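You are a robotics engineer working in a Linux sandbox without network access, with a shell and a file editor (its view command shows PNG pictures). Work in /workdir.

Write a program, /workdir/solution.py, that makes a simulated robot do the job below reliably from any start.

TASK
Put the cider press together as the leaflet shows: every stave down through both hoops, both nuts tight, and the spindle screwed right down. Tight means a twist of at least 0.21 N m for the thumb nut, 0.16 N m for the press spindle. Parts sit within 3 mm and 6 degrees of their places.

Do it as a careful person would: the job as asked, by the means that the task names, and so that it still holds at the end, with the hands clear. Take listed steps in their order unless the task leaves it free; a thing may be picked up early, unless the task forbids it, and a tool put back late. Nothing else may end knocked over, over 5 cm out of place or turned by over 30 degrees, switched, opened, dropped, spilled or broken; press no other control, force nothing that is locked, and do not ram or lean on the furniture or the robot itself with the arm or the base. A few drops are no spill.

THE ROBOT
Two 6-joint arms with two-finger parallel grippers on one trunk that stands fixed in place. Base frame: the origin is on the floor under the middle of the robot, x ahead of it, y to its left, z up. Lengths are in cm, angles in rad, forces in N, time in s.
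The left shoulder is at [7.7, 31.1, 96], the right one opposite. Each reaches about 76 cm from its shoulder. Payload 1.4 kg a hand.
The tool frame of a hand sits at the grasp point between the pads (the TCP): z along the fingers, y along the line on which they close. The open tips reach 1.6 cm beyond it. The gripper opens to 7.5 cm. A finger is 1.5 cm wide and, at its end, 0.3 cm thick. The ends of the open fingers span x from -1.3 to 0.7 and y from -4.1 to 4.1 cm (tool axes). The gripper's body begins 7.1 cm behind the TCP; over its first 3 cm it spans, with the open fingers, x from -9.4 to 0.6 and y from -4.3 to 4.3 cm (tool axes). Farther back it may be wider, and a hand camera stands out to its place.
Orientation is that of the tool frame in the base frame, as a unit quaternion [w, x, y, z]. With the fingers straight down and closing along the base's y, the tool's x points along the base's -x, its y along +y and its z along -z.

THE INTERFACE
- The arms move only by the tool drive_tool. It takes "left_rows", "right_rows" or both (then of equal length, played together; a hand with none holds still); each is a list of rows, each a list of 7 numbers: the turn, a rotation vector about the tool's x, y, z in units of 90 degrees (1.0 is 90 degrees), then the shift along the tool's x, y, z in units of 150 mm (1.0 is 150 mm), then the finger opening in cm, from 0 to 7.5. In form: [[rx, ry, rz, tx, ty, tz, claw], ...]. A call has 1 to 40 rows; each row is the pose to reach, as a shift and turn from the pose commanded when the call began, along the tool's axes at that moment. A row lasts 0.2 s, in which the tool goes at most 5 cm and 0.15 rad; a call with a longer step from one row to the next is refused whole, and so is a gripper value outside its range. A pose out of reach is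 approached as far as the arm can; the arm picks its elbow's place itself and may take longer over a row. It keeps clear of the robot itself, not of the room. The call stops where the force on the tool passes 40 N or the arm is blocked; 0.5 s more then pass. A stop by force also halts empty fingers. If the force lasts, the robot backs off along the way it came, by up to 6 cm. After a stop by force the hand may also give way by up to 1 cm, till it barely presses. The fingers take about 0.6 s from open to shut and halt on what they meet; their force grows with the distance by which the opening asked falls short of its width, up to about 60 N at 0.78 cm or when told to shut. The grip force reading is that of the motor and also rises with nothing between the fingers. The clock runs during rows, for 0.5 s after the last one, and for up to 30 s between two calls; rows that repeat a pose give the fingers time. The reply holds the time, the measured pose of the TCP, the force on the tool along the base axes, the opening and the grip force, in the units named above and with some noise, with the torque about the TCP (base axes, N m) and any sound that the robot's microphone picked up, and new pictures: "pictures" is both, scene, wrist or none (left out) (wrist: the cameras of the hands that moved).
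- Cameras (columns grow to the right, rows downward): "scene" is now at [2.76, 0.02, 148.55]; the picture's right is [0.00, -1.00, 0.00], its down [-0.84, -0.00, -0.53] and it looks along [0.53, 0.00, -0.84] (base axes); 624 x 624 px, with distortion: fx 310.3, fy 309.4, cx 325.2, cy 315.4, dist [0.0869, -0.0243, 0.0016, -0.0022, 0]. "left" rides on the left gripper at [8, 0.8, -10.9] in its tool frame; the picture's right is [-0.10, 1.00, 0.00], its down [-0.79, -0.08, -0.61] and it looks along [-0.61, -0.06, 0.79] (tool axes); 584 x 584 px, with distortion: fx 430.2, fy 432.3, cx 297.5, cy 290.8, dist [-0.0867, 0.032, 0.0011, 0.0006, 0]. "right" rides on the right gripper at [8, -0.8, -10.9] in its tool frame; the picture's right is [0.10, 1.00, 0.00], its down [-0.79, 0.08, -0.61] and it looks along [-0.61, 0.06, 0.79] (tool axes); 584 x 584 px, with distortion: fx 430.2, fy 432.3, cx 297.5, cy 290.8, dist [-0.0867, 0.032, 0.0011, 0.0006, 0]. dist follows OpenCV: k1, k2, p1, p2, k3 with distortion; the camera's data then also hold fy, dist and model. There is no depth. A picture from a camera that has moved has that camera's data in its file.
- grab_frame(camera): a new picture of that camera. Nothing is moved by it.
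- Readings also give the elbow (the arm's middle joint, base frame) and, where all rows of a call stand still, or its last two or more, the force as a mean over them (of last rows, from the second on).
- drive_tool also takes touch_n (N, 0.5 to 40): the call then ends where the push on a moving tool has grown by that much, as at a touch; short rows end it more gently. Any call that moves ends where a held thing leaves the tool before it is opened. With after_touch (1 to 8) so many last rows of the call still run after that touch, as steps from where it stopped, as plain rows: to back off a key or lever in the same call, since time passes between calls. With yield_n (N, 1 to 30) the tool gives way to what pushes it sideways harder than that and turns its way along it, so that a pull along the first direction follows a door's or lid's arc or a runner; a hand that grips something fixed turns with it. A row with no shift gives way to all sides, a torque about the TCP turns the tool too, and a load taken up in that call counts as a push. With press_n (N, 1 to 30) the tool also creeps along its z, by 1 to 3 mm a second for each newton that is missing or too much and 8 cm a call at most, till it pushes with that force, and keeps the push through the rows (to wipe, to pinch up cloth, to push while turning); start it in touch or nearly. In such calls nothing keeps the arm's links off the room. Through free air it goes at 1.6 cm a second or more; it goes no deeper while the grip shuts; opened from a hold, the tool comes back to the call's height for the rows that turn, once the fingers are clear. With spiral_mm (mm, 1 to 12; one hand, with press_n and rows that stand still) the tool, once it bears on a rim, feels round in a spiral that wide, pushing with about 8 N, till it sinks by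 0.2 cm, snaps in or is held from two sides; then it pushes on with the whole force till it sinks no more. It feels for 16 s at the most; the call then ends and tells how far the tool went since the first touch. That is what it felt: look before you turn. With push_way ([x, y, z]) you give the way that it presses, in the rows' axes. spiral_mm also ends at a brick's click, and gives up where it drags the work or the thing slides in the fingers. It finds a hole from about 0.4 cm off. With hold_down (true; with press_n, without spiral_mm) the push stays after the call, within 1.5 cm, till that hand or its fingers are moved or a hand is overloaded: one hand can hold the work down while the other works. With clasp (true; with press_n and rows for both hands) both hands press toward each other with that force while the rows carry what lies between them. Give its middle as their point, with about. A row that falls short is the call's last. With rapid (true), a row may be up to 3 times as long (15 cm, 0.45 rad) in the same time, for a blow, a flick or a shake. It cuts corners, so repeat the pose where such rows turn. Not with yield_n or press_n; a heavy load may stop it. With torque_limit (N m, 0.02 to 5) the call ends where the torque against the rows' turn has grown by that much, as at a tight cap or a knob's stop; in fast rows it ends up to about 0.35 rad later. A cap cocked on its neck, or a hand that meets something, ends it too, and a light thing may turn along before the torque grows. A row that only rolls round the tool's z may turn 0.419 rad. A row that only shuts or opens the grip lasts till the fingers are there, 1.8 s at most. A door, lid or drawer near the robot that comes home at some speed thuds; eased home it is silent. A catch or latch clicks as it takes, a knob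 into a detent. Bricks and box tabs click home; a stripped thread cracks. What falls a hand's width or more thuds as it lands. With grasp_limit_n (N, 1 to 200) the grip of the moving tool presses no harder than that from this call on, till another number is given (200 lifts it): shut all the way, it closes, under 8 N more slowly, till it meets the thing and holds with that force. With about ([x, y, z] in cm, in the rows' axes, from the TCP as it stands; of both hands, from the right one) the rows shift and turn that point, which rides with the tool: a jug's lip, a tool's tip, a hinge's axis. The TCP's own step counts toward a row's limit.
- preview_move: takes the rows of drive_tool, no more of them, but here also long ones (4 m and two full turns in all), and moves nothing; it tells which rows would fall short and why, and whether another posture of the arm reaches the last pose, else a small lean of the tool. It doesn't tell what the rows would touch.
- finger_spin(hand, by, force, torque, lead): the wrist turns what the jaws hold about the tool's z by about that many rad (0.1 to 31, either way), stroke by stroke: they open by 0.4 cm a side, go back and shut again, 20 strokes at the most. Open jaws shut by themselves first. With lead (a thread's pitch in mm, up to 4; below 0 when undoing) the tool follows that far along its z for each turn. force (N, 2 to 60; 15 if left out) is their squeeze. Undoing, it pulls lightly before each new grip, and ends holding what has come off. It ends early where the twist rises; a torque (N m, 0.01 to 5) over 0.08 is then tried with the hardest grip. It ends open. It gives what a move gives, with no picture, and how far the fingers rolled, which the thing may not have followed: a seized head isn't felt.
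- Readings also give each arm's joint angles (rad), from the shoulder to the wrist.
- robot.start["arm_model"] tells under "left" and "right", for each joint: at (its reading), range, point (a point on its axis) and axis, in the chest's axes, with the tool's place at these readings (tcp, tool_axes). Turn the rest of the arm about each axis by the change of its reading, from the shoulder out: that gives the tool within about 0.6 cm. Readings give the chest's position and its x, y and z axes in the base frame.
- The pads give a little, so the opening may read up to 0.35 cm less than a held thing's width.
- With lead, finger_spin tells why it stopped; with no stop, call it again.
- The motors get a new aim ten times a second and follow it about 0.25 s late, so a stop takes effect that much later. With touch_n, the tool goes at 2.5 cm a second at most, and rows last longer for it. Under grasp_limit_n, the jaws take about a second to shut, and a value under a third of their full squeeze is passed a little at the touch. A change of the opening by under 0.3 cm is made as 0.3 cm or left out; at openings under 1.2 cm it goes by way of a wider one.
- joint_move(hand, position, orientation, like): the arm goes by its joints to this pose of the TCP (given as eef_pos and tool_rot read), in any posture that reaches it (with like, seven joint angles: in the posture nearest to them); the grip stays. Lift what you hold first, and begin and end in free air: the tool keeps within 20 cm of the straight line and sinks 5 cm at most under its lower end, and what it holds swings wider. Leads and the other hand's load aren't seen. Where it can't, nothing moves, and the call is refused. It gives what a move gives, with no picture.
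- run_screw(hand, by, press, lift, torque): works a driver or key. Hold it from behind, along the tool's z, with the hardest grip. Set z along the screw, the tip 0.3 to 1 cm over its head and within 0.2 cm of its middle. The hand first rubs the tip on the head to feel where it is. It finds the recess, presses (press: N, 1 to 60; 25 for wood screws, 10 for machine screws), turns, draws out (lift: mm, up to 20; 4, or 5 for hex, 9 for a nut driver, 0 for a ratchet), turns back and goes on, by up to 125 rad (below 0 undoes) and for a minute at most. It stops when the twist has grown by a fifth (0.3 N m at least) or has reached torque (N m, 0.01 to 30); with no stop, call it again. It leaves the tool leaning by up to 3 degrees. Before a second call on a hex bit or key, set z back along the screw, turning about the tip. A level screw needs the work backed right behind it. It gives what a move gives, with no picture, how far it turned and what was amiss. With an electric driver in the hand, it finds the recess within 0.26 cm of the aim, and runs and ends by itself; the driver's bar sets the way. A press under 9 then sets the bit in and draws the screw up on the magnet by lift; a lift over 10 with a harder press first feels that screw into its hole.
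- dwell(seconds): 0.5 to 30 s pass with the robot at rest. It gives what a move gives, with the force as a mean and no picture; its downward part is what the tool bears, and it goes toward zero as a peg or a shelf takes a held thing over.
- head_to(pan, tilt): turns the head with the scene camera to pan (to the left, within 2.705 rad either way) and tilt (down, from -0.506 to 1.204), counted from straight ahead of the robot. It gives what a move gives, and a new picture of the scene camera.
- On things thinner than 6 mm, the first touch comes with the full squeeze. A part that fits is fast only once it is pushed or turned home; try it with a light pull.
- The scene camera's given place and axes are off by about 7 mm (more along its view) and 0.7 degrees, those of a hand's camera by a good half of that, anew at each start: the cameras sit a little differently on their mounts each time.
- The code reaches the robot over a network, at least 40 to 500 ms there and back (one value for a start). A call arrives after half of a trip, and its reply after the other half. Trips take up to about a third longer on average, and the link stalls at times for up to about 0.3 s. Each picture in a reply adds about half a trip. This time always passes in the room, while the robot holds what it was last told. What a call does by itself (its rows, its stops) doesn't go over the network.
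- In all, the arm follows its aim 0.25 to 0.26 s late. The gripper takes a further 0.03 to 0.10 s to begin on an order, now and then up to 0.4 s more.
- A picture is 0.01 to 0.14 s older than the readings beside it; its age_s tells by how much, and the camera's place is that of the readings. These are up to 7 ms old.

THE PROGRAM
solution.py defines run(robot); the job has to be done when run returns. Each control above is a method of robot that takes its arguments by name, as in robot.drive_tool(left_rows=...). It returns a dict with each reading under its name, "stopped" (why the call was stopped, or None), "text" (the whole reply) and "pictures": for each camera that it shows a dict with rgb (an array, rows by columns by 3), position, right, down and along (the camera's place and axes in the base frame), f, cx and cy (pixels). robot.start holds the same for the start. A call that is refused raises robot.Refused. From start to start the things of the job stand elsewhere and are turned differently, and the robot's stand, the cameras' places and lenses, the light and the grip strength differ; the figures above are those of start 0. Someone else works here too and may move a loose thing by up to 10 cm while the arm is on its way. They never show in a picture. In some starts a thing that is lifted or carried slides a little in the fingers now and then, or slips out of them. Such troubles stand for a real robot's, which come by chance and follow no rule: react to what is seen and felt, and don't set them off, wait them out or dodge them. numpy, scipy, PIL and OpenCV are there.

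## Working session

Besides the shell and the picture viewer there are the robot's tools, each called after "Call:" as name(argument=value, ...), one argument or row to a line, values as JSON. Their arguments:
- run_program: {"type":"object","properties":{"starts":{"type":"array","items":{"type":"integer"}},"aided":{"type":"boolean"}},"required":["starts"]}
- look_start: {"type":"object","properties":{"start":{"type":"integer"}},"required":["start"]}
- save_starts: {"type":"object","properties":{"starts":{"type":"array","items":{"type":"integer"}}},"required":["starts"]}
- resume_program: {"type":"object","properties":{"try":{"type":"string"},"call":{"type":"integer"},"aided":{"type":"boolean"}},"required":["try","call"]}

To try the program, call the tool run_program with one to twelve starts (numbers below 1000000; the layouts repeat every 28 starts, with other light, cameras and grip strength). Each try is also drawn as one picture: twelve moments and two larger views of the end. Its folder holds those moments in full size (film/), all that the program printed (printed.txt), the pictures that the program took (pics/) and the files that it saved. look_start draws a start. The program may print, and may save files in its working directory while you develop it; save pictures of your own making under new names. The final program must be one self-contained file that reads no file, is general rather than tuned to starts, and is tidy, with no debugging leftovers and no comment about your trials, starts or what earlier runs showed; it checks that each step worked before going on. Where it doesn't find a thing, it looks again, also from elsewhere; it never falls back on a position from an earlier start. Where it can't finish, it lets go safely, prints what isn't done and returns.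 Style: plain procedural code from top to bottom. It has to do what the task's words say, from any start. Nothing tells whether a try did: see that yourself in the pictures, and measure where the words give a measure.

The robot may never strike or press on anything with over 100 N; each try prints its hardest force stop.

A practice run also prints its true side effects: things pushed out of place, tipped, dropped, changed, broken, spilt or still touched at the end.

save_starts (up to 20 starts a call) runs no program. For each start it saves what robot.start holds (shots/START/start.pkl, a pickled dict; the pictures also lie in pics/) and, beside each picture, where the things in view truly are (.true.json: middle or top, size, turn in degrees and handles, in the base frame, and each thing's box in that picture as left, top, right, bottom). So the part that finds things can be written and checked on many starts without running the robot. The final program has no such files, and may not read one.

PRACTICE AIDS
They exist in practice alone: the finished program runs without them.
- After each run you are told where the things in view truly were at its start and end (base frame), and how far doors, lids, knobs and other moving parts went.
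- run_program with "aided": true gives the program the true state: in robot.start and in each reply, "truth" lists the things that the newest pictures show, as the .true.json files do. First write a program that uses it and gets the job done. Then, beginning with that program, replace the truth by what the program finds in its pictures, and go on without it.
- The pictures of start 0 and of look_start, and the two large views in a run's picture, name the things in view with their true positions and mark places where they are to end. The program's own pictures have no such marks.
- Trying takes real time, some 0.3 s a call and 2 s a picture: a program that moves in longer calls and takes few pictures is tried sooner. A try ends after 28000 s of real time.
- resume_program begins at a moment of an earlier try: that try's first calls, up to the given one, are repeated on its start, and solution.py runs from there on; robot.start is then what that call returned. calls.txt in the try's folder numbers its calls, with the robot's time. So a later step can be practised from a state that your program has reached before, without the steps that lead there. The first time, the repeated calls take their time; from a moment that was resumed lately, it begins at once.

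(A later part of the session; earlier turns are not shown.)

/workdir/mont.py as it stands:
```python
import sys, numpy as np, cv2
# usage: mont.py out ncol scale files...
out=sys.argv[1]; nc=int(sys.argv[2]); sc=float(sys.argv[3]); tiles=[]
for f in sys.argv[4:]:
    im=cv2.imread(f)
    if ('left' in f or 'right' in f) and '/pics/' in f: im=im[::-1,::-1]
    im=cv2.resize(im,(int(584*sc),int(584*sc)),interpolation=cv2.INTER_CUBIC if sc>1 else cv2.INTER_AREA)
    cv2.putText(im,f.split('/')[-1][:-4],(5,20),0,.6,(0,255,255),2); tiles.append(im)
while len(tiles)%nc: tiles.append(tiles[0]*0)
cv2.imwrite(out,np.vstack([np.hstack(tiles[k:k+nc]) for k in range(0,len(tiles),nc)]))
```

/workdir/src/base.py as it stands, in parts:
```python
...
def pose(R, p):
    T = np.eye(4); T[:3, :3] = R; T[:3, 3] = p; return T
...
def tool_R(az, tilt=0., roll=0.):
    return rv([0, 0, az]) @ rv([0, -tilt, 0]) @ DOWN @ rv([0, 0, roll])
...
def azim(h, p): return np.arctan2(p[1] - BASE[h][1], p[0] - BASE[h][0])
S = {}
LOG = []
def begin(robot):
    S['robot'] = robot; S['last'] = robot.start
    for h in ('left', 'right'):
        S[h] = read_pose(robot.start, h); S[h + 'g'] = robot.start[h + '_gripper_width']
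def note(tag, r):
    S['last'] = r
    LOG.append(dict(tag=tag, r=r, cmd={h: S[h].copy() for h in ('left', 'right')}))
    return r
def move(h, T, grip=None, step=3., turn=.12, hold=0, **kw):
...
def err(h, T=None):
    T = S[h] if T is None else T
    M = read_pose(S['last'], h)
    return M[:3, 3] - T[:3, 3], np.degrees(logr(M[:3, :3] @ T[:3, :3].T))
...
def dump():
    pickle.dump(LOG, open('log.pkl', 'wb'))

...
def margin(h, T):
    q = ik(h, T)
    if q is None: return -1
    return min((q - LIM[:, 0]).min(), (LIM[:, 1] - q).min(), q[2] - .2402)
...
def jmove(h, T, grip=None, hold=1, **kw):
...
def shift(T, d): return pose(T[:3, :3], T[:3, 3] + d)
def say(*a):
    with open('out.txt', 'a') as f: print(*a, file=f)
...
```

View /workdir/v/a.png

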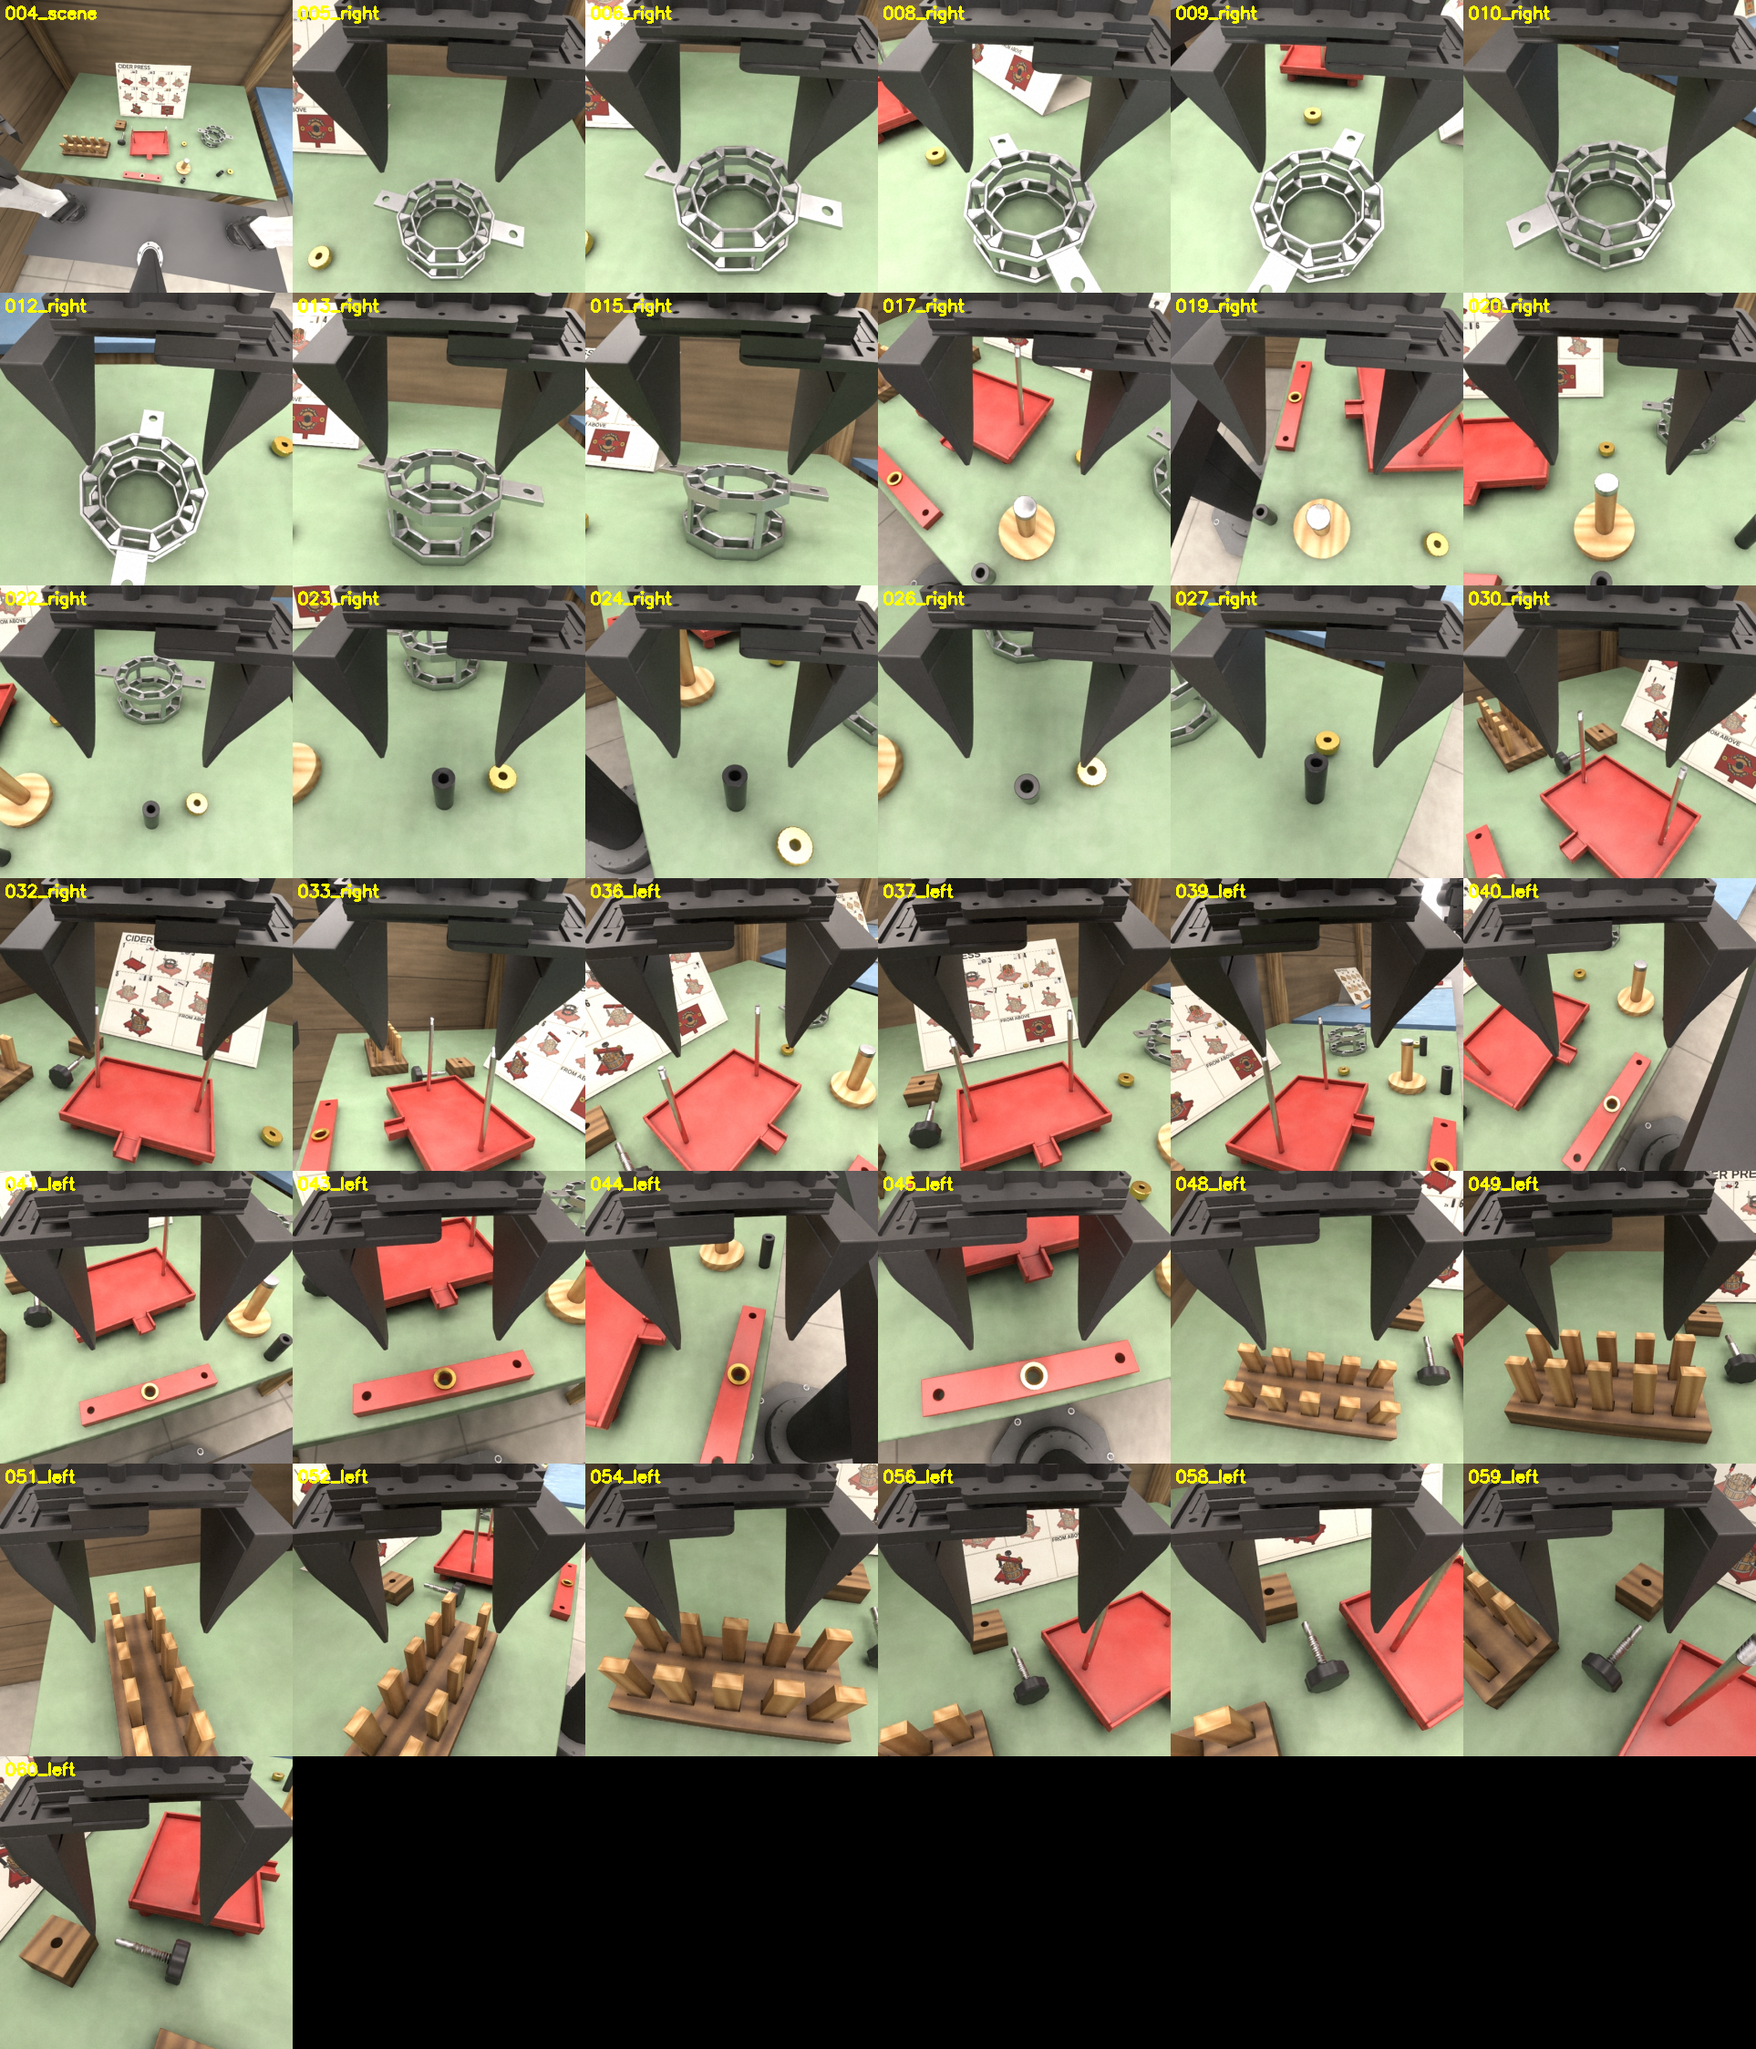

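```bash
cd /workdir; cat > crop.py <<'E'
import sys, numpy as np, cv2
# usage: crop.py out ncol scale file:x0:y0:w:h ...  (coordinates in the upright picture)
out=sys.argv[1]; nc=int(sys.argv[2]); sc=float(sys.argv[3]); tiles=[]
for a in sys.argv[4:]:
    f,*b=a.split(':'); x,y,w,h=map(int,b)
    im=cv2.imread(f)
    if ('left' in f or 'right' in f) and '/pics/' in f: im=im[::-1,::-1]
    im=cv2.resize(im[y:y+h,x:x+w],None,fx=sc,fy=sc,interpolation=cv2.INTER_CUBIC); tiles.append(im)
H=max(t.shape[0] for t in tiles); W=max(t.shape[1] for t in tiles)
tiles=[np.pad(t,((0,H-t.shape[0]),(0,W-t.shape[1]),(0,0))) for t in tiles]
while len(tiles)%nc: tiles.append(tiles[0]*0)
cv2.imwrite(out,np.vstack([np.hstack(tiles[k:k+nc]) for k in range(0,len(tiles),nc)]))
E
P=runs/006_start22/pics; python3 crop.py v/a.png 2 2.4 $P/012_right.png:120:220:360:364 $P/013_right.png:150:260:360:324 $P/060_left.png:20:290:380:200 $P/015_right.png:160:320:360:230
```

```text
(no output)
```

View /workdir/v/a.png

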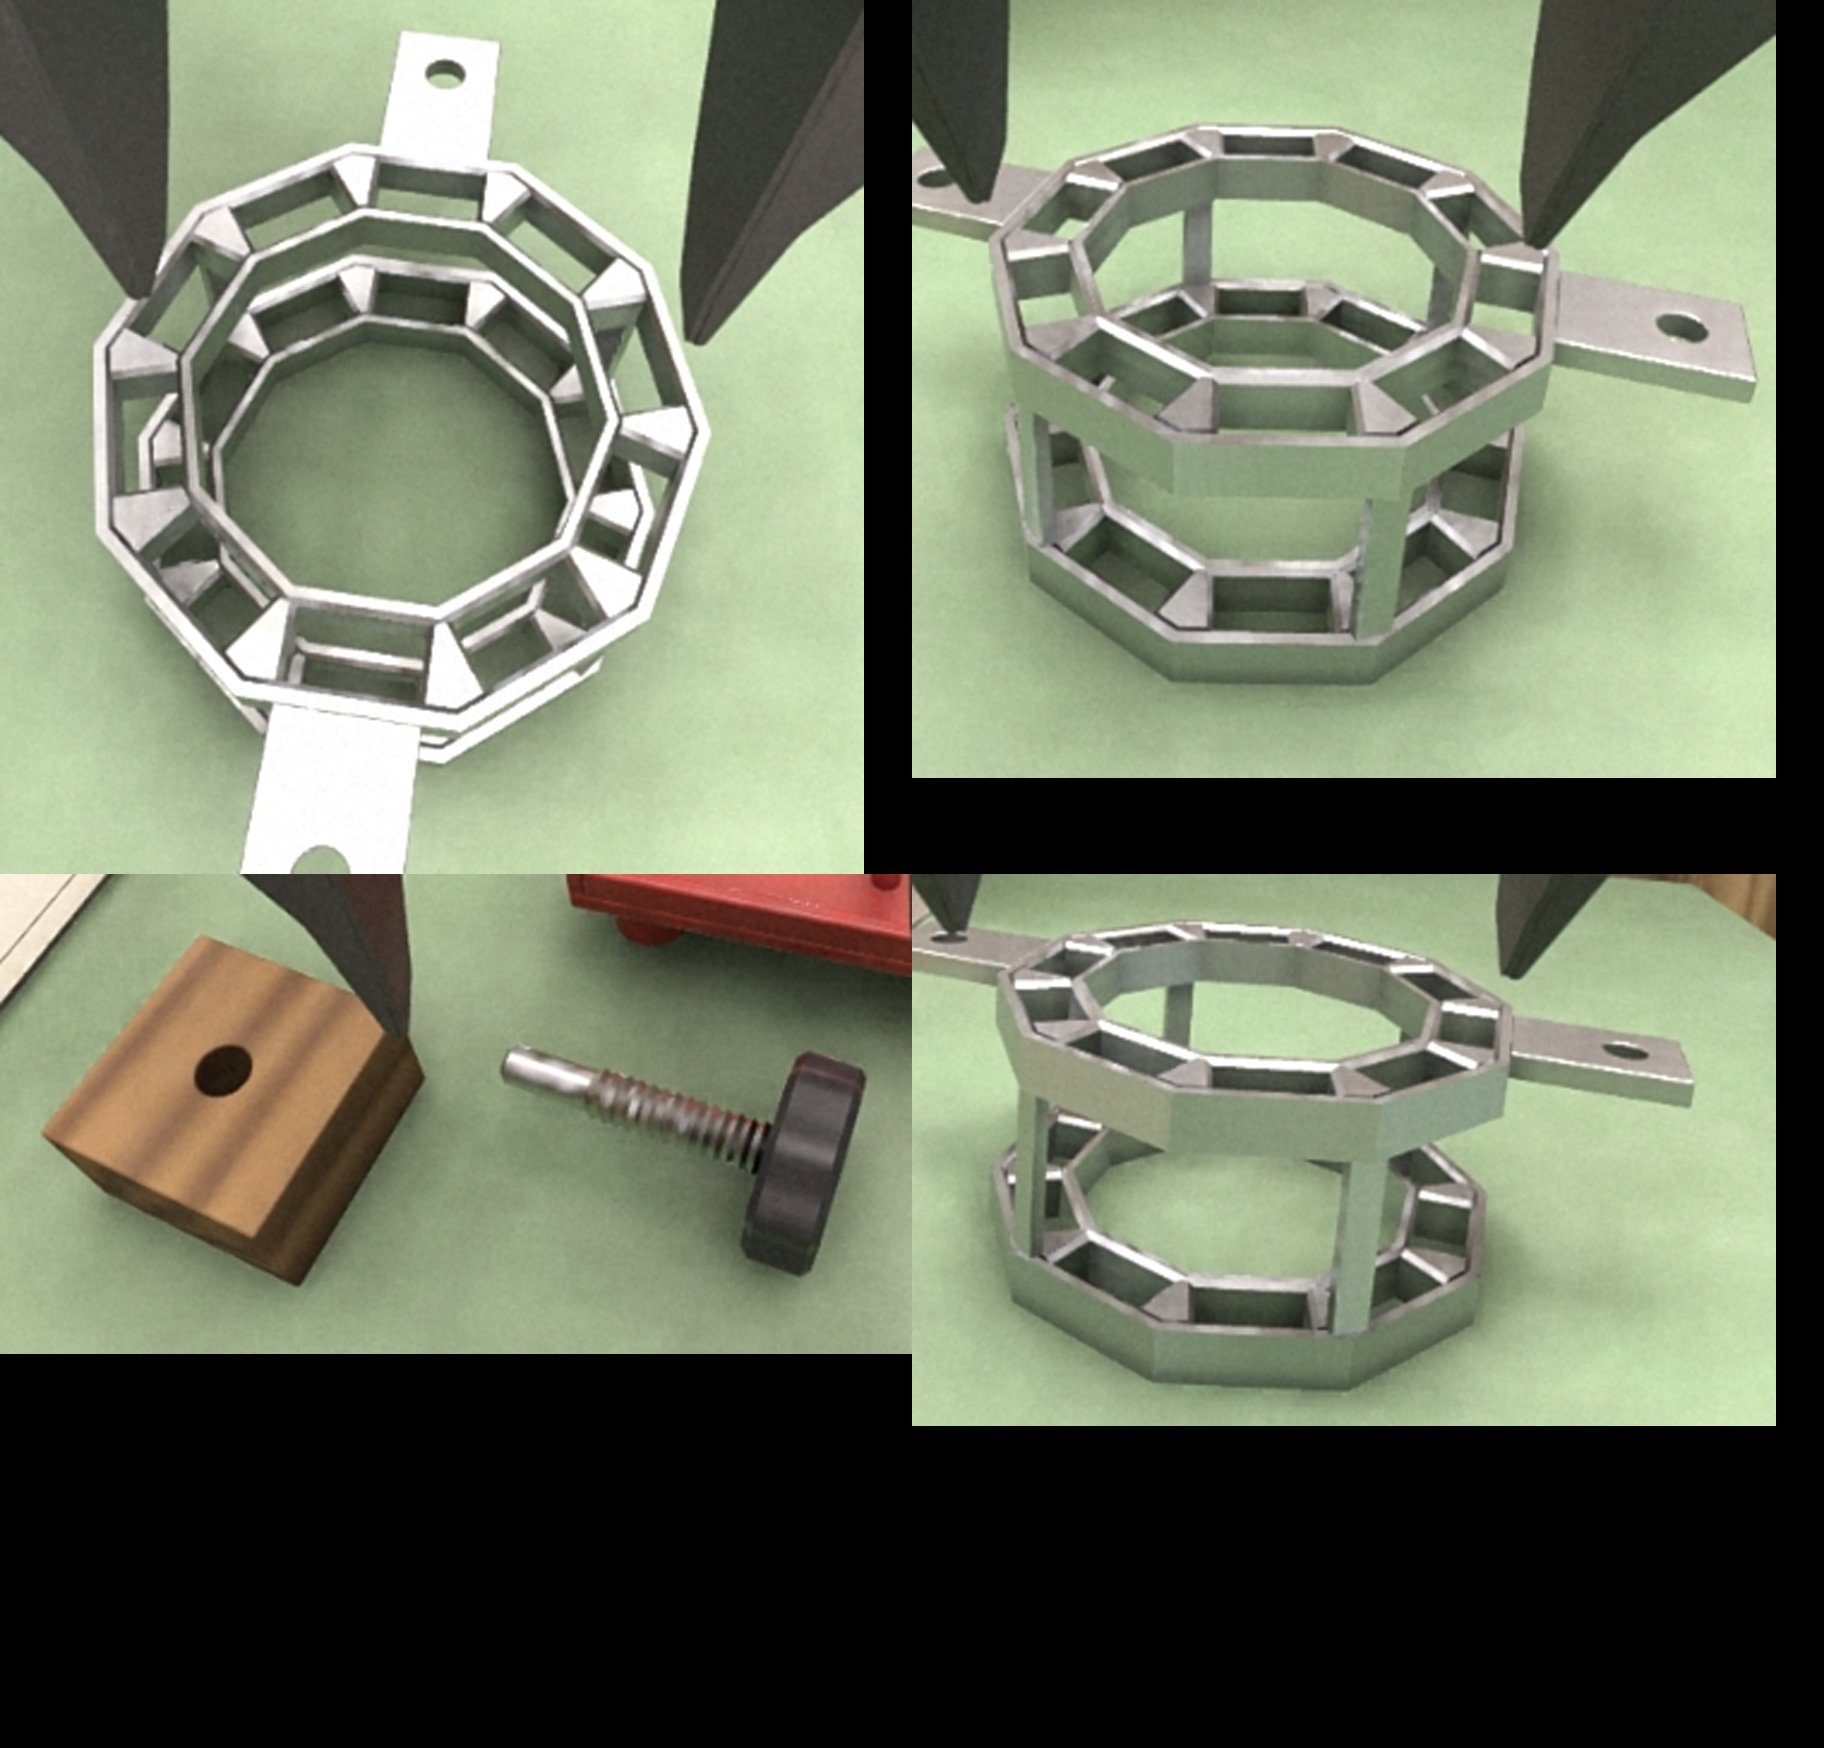

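```bash
cd /workdir
cat > src/e4.py <<'E'
def run(robot):
    begin(robot)
    robot.head_to(pan=0.,tilt=1.2)
    L=pose(tool_R(-1.25,1.45),[30,13,103])
    jmove('left',pose(tool_R(-.3,.6),[36,25,102])); jmove('left',L)
    for g in (7.5,2.0):
      for psi in (0,np.pi/2,np.pi*.75,-np.pi/4):
        R=tool_R(psi,0.); T=pose(R,np.array([33,-8,96.5])+R@[4.4,0,0])
        if margin('right',T)<.01: say('skip',psi); continue
        r=jmove('right',T,grip=g,hold=3,pictures='both'); note('L',robot.grab_frame(camera='left')); say(len(LOG),g,psi,r['stopped'],r['right_gripper_width'])
    r=jmove('right',T,grip=0,hold=6,pictures='wrist'); say(r['right_gripper_width'],r['right_grip_force'])
    jmove('left',pose(tool_R(-.3,.6),[36,35,102]))
    for g in (0,2.,4.): r=jmove('left',S['left'],grip=g,hold=6,pictures='wrist'); say(r['left_gripper_width'],r['left_grip_force'])
    # pan: right rod
    t=[t for t in robot.start['truth'] if t['name']=='press pan'][0]
    a=np.radians(t['yaw']); ex=np.array([np.cos(a),np.sin(a),0]); ey=np.array([-np.sin(a),np.cos(a),0])
    c=np.array(t['centre'])+1.4*ey; rod=c+8.2*ex; rod[2]=84
    T=pose(tool_R(azim('right',rod),.75),rod)
    pre=T@pose(np.eye(3),[0,0,-9])
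    jmove('right',shift(pre,[0,0,8]),grip=7.5); move('right',pre,pictures='wrist',hold=2); r=move('right',T,step=1.,pictures='wrist',hold=2); say(r['right_wrist_force'])
    r=move('right',T,grip=0,hold=5,pictures='both'); say(r['right_gripper_width'],r['right_grip_force'],r['right_wrist_force'],err('right'))
    for d in ([-1,0,0],[-3,0,0],[-6,0,0],[-9,0,0],[-9,0,1],[-9,0,2],[-9,0,4],[-9,0,6],[-9,0,0]):
        r=move('right',shift(T,d),step=.5,hold=3,pictures='both'); say(d,r['stopped'],r['right_wrist_force'],r['right_ft_torque'],err('right'),[ (x['centre'],x['yaw'],x['tilt']) for x in r['truth'] if x['name']=='press pan'])
    move('right',S['right'],grip=7.5,hold=4); move('right',S['right']@pose(np.eye(3),[0,0,-10]))
    dump()
E
cat src/base.py src/e4.py > solution.py
```

```text
(no output)
```

Call:
run_program(
  starts=[0],
  aided=true,
)

```text
start 0: the program ran to its end; ended at 89 s after 39 calls; force stops 0; side effects: none; picture: runs/007_start0/film.png
truly, at the start (base frame, cm): press pan middle [66.3, -6.1, 83.0], turned -86.0 degrees; hoop frame middle [70.4, -37.1, 77.1], turned 87.0 degrees; stave middle [47.2, 31.9, 79.1], turned -83.0 degrees; stave middle [47.7, 27.3, 79.1], turned -83.0 degrees; stave middle [48.3, 22.7, 79.1], turned -83.0 degrees; stave middle [48.8, 18.2, 79.1], turned -83.0 degrees; stave middle [49.3, 13.6, 79.1], turned -83.0 degrees; stave middle [52.3, 32.5, 79.1], turned -83.0 degrees; stave middle [52.9, 27.9, 79.1], turned -83.0 degrees; stave middle [53.4, 23.4, 79.1], turned -83.0 degrees; stave middle [54.0, 18.8, 79.1], turned -83.0 degrees; stave middle [54.5, 14.2, 79.1], turned -83.0 degrees; wooden plunger middle [44.4, -12.8, 79.2], turned -105.0 degrees; crossbeam middle [72.3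, 31.3, 75.1], turned -80.0 degrees; spacer sleeve middle [62.3, -24.0, 76.8], turned -54.0 degrees; spacer sleeve middle [49.2, -51.3, 76.8], turned 119.0 degrees
truly, at the end (base frame, cm): press pan middle [59.2, -8.5, 83.0], turned -120.0 degrees; hoop frame middle [70.4, -37.1, 77.1], turned 87.0 degrees; stave middle [47.2, 31.9, 79.1], turned -83.0 degrees; stave middle [47.7, 27.3, 79.1], turned -83.0 degrees; stave middle [48.3, 22.7, 79.1], turned -83.0 degrees; stave middle [48.8, 18.2, 79.1], turned -83.0 degrees; stave middle [49.3, 13.6, 79.1], turned -83.0 degrees; stave middle [52.3, 32.5, 79.1], turned -83.0 degrees; stave middle [52.9, 27.9, 79.1], turned -83.0 degrees; stave middle [53.4, 23.4, 79.1], turned -83.0 degrees; stave middle [54.0, 18.8, 79.1], turned -83.0 degrees; stave middle [54.5, 14.2, 79.1], turned -83.0 degrees; wooden plunger middle [43.8, -12.4, 79.2], turned -105.0 degrees; crossbeam middle [72.3, 31.3, 75.1], turned -80.0 degrees; spacer sleeve middle [62.3, -24.0, 76.8], turned -54.0 degrees; spacer sleeve middle [49.2, -51.3, 76.8], turned 119.0 degrees
```

```bash
cd /workdir; cat runs/007_start0/out.txt; P=runs/007_start0/pics; ls $P/*.png | xargs -n1 basename | tr '\n' ' '; python3 mont.py v/a.png 4 .8 $(ls $P/*left.png | tail -n +2 | head -8)
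```

```text
4 7.5 0 None 7.5
6 7.5 1.5707963267948966 None 7.5
8 7.5 2.356194490192345 None 7.5
10 7.5 -0.7853981633974483 None 7.5
12 2.0 0 None 2.0
14 2.0 1.5707963267948966 None 2.0
16 2.0 2.356194490192345 None 2.0
18 2.0 -0.7853981633974483 None 2.0
0.0 45.2
0.0 46.0
2.0 0.0
4.0 0.0
[-4.7, -0.8, 0.0]
0.72 59.7 [-3.7, -1.4, -0.1] (array([ 0.04, -0.16,  0.05]), array([-0.43,  0.13, -0.34]))
[-1, 0, 0] None [10.5, 1.0, -0.8] [0.16, 0.01, -0.02] (array([ 0.88, -0.26,  0.  ]), array([ 0.23, -1.76, -0.79])) [([66.1, -6.2, 83.0], -87.0, 0)]
[-3, 0, 0] None [8.5, -3.5, -1.0] [0.38, 0.0, -0.02] (array([ 0.49, -0.89, -0.3 ]), array([-0.9 , -0.83, -2.31])) [([64.6, -6.8, 83.0], -95.0, 0)]
[-6, 0, 0] None [7.8, -3.7, -0.7] [0.59, -0.12, -0.08] (array([ 0.14, -1.27, -0.57]), array([-1.22,  0.27, -3.12])) [([62.5, -7.1, 83.0], -107.0, 0)]
[-9, 0, 0] None [5.8, -3.8, -0.2] [0.47, -0.07, -0.04] (array([-0.13, -1.16, -0.69]), array([-1.41,  0.97, -2.54])) [([60.6, -7.3, 83.0], -117.0, 0)]
[-9, 0, 1] None [2.9, -2.1, -4.8] [0.28, -0.1, -0.09] (array([-0.98, -1.09, -1.54]), array([-1.63,  3.28, -1.77])) [([60.1, -7.2, 83.0], -120.0, 0)]
[-9, 0, 2] None [1.5, -0.7, -8.6] [0.08, -0.1, -0.07] (array([-1.92, -0.94, -2.36]), array([-1.82,  5.66, -1.09])) [([59.5, -7.2, 83.0], -122.0, 0)]
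[-9, 0, 4] None [2.7, 2.8, -19.8] [-0.29, -0.02, -0.06] (array([-2.64, -0.46, -2.94]), array([-1.74,  7.52,  0.66])) [([59.1, -6.7, 83.7], -126.0, 4)]
[-9, 0, 6] None [4.1, 2.3, -19.4] [-0.64, -0.18, 0.07] (array([-2.97, -0.99, -3.32]), array([-3.96,  8.3 ,  1.33])) [([58.4, -7.4, 84.5], -125.0, 9)]
[-9, 0, 0] None [-9.9, -10.4, 11.6] [1.14, 0.04, 0.06] (array([-1.72, -1.95, -0.82]), array([-2.74,  4.9 , -3.23])) [([59.1, -8.4, 83.0], -120.0, 0)]
000_left.png 000_right.png 000_scene.png 001_scene.png 005_right.png 005_scene.png 006_left.png 007_right.png 007_scene.png 008_left.png 009_right.png 009_scene.png 010_left.png 011_right.png 011_scene.png 012_left.png 013_right.png 013_scene.png 014_left.png 015_right.png 015_scene.png 016_left.png 017_right.png 017_scene.png 018_left.png 019_right.png 019_scene.png 020_left.png 021_right.png 024_left.png 025_left.png 027_left.png 030_right.png 031_right.png 032_right.png 032_scene.png 033_right.png 033_scene.png 034_right.png 034_scene.png 035_right.png 035_scene.png 036_right.png 036_scene.png 037_right.png 037_scene.png 038_right.png 038_scene.png 039_right.png 039_scene.png 040_right.png 040_scene.png 041_right.png 041_scene.png 
```

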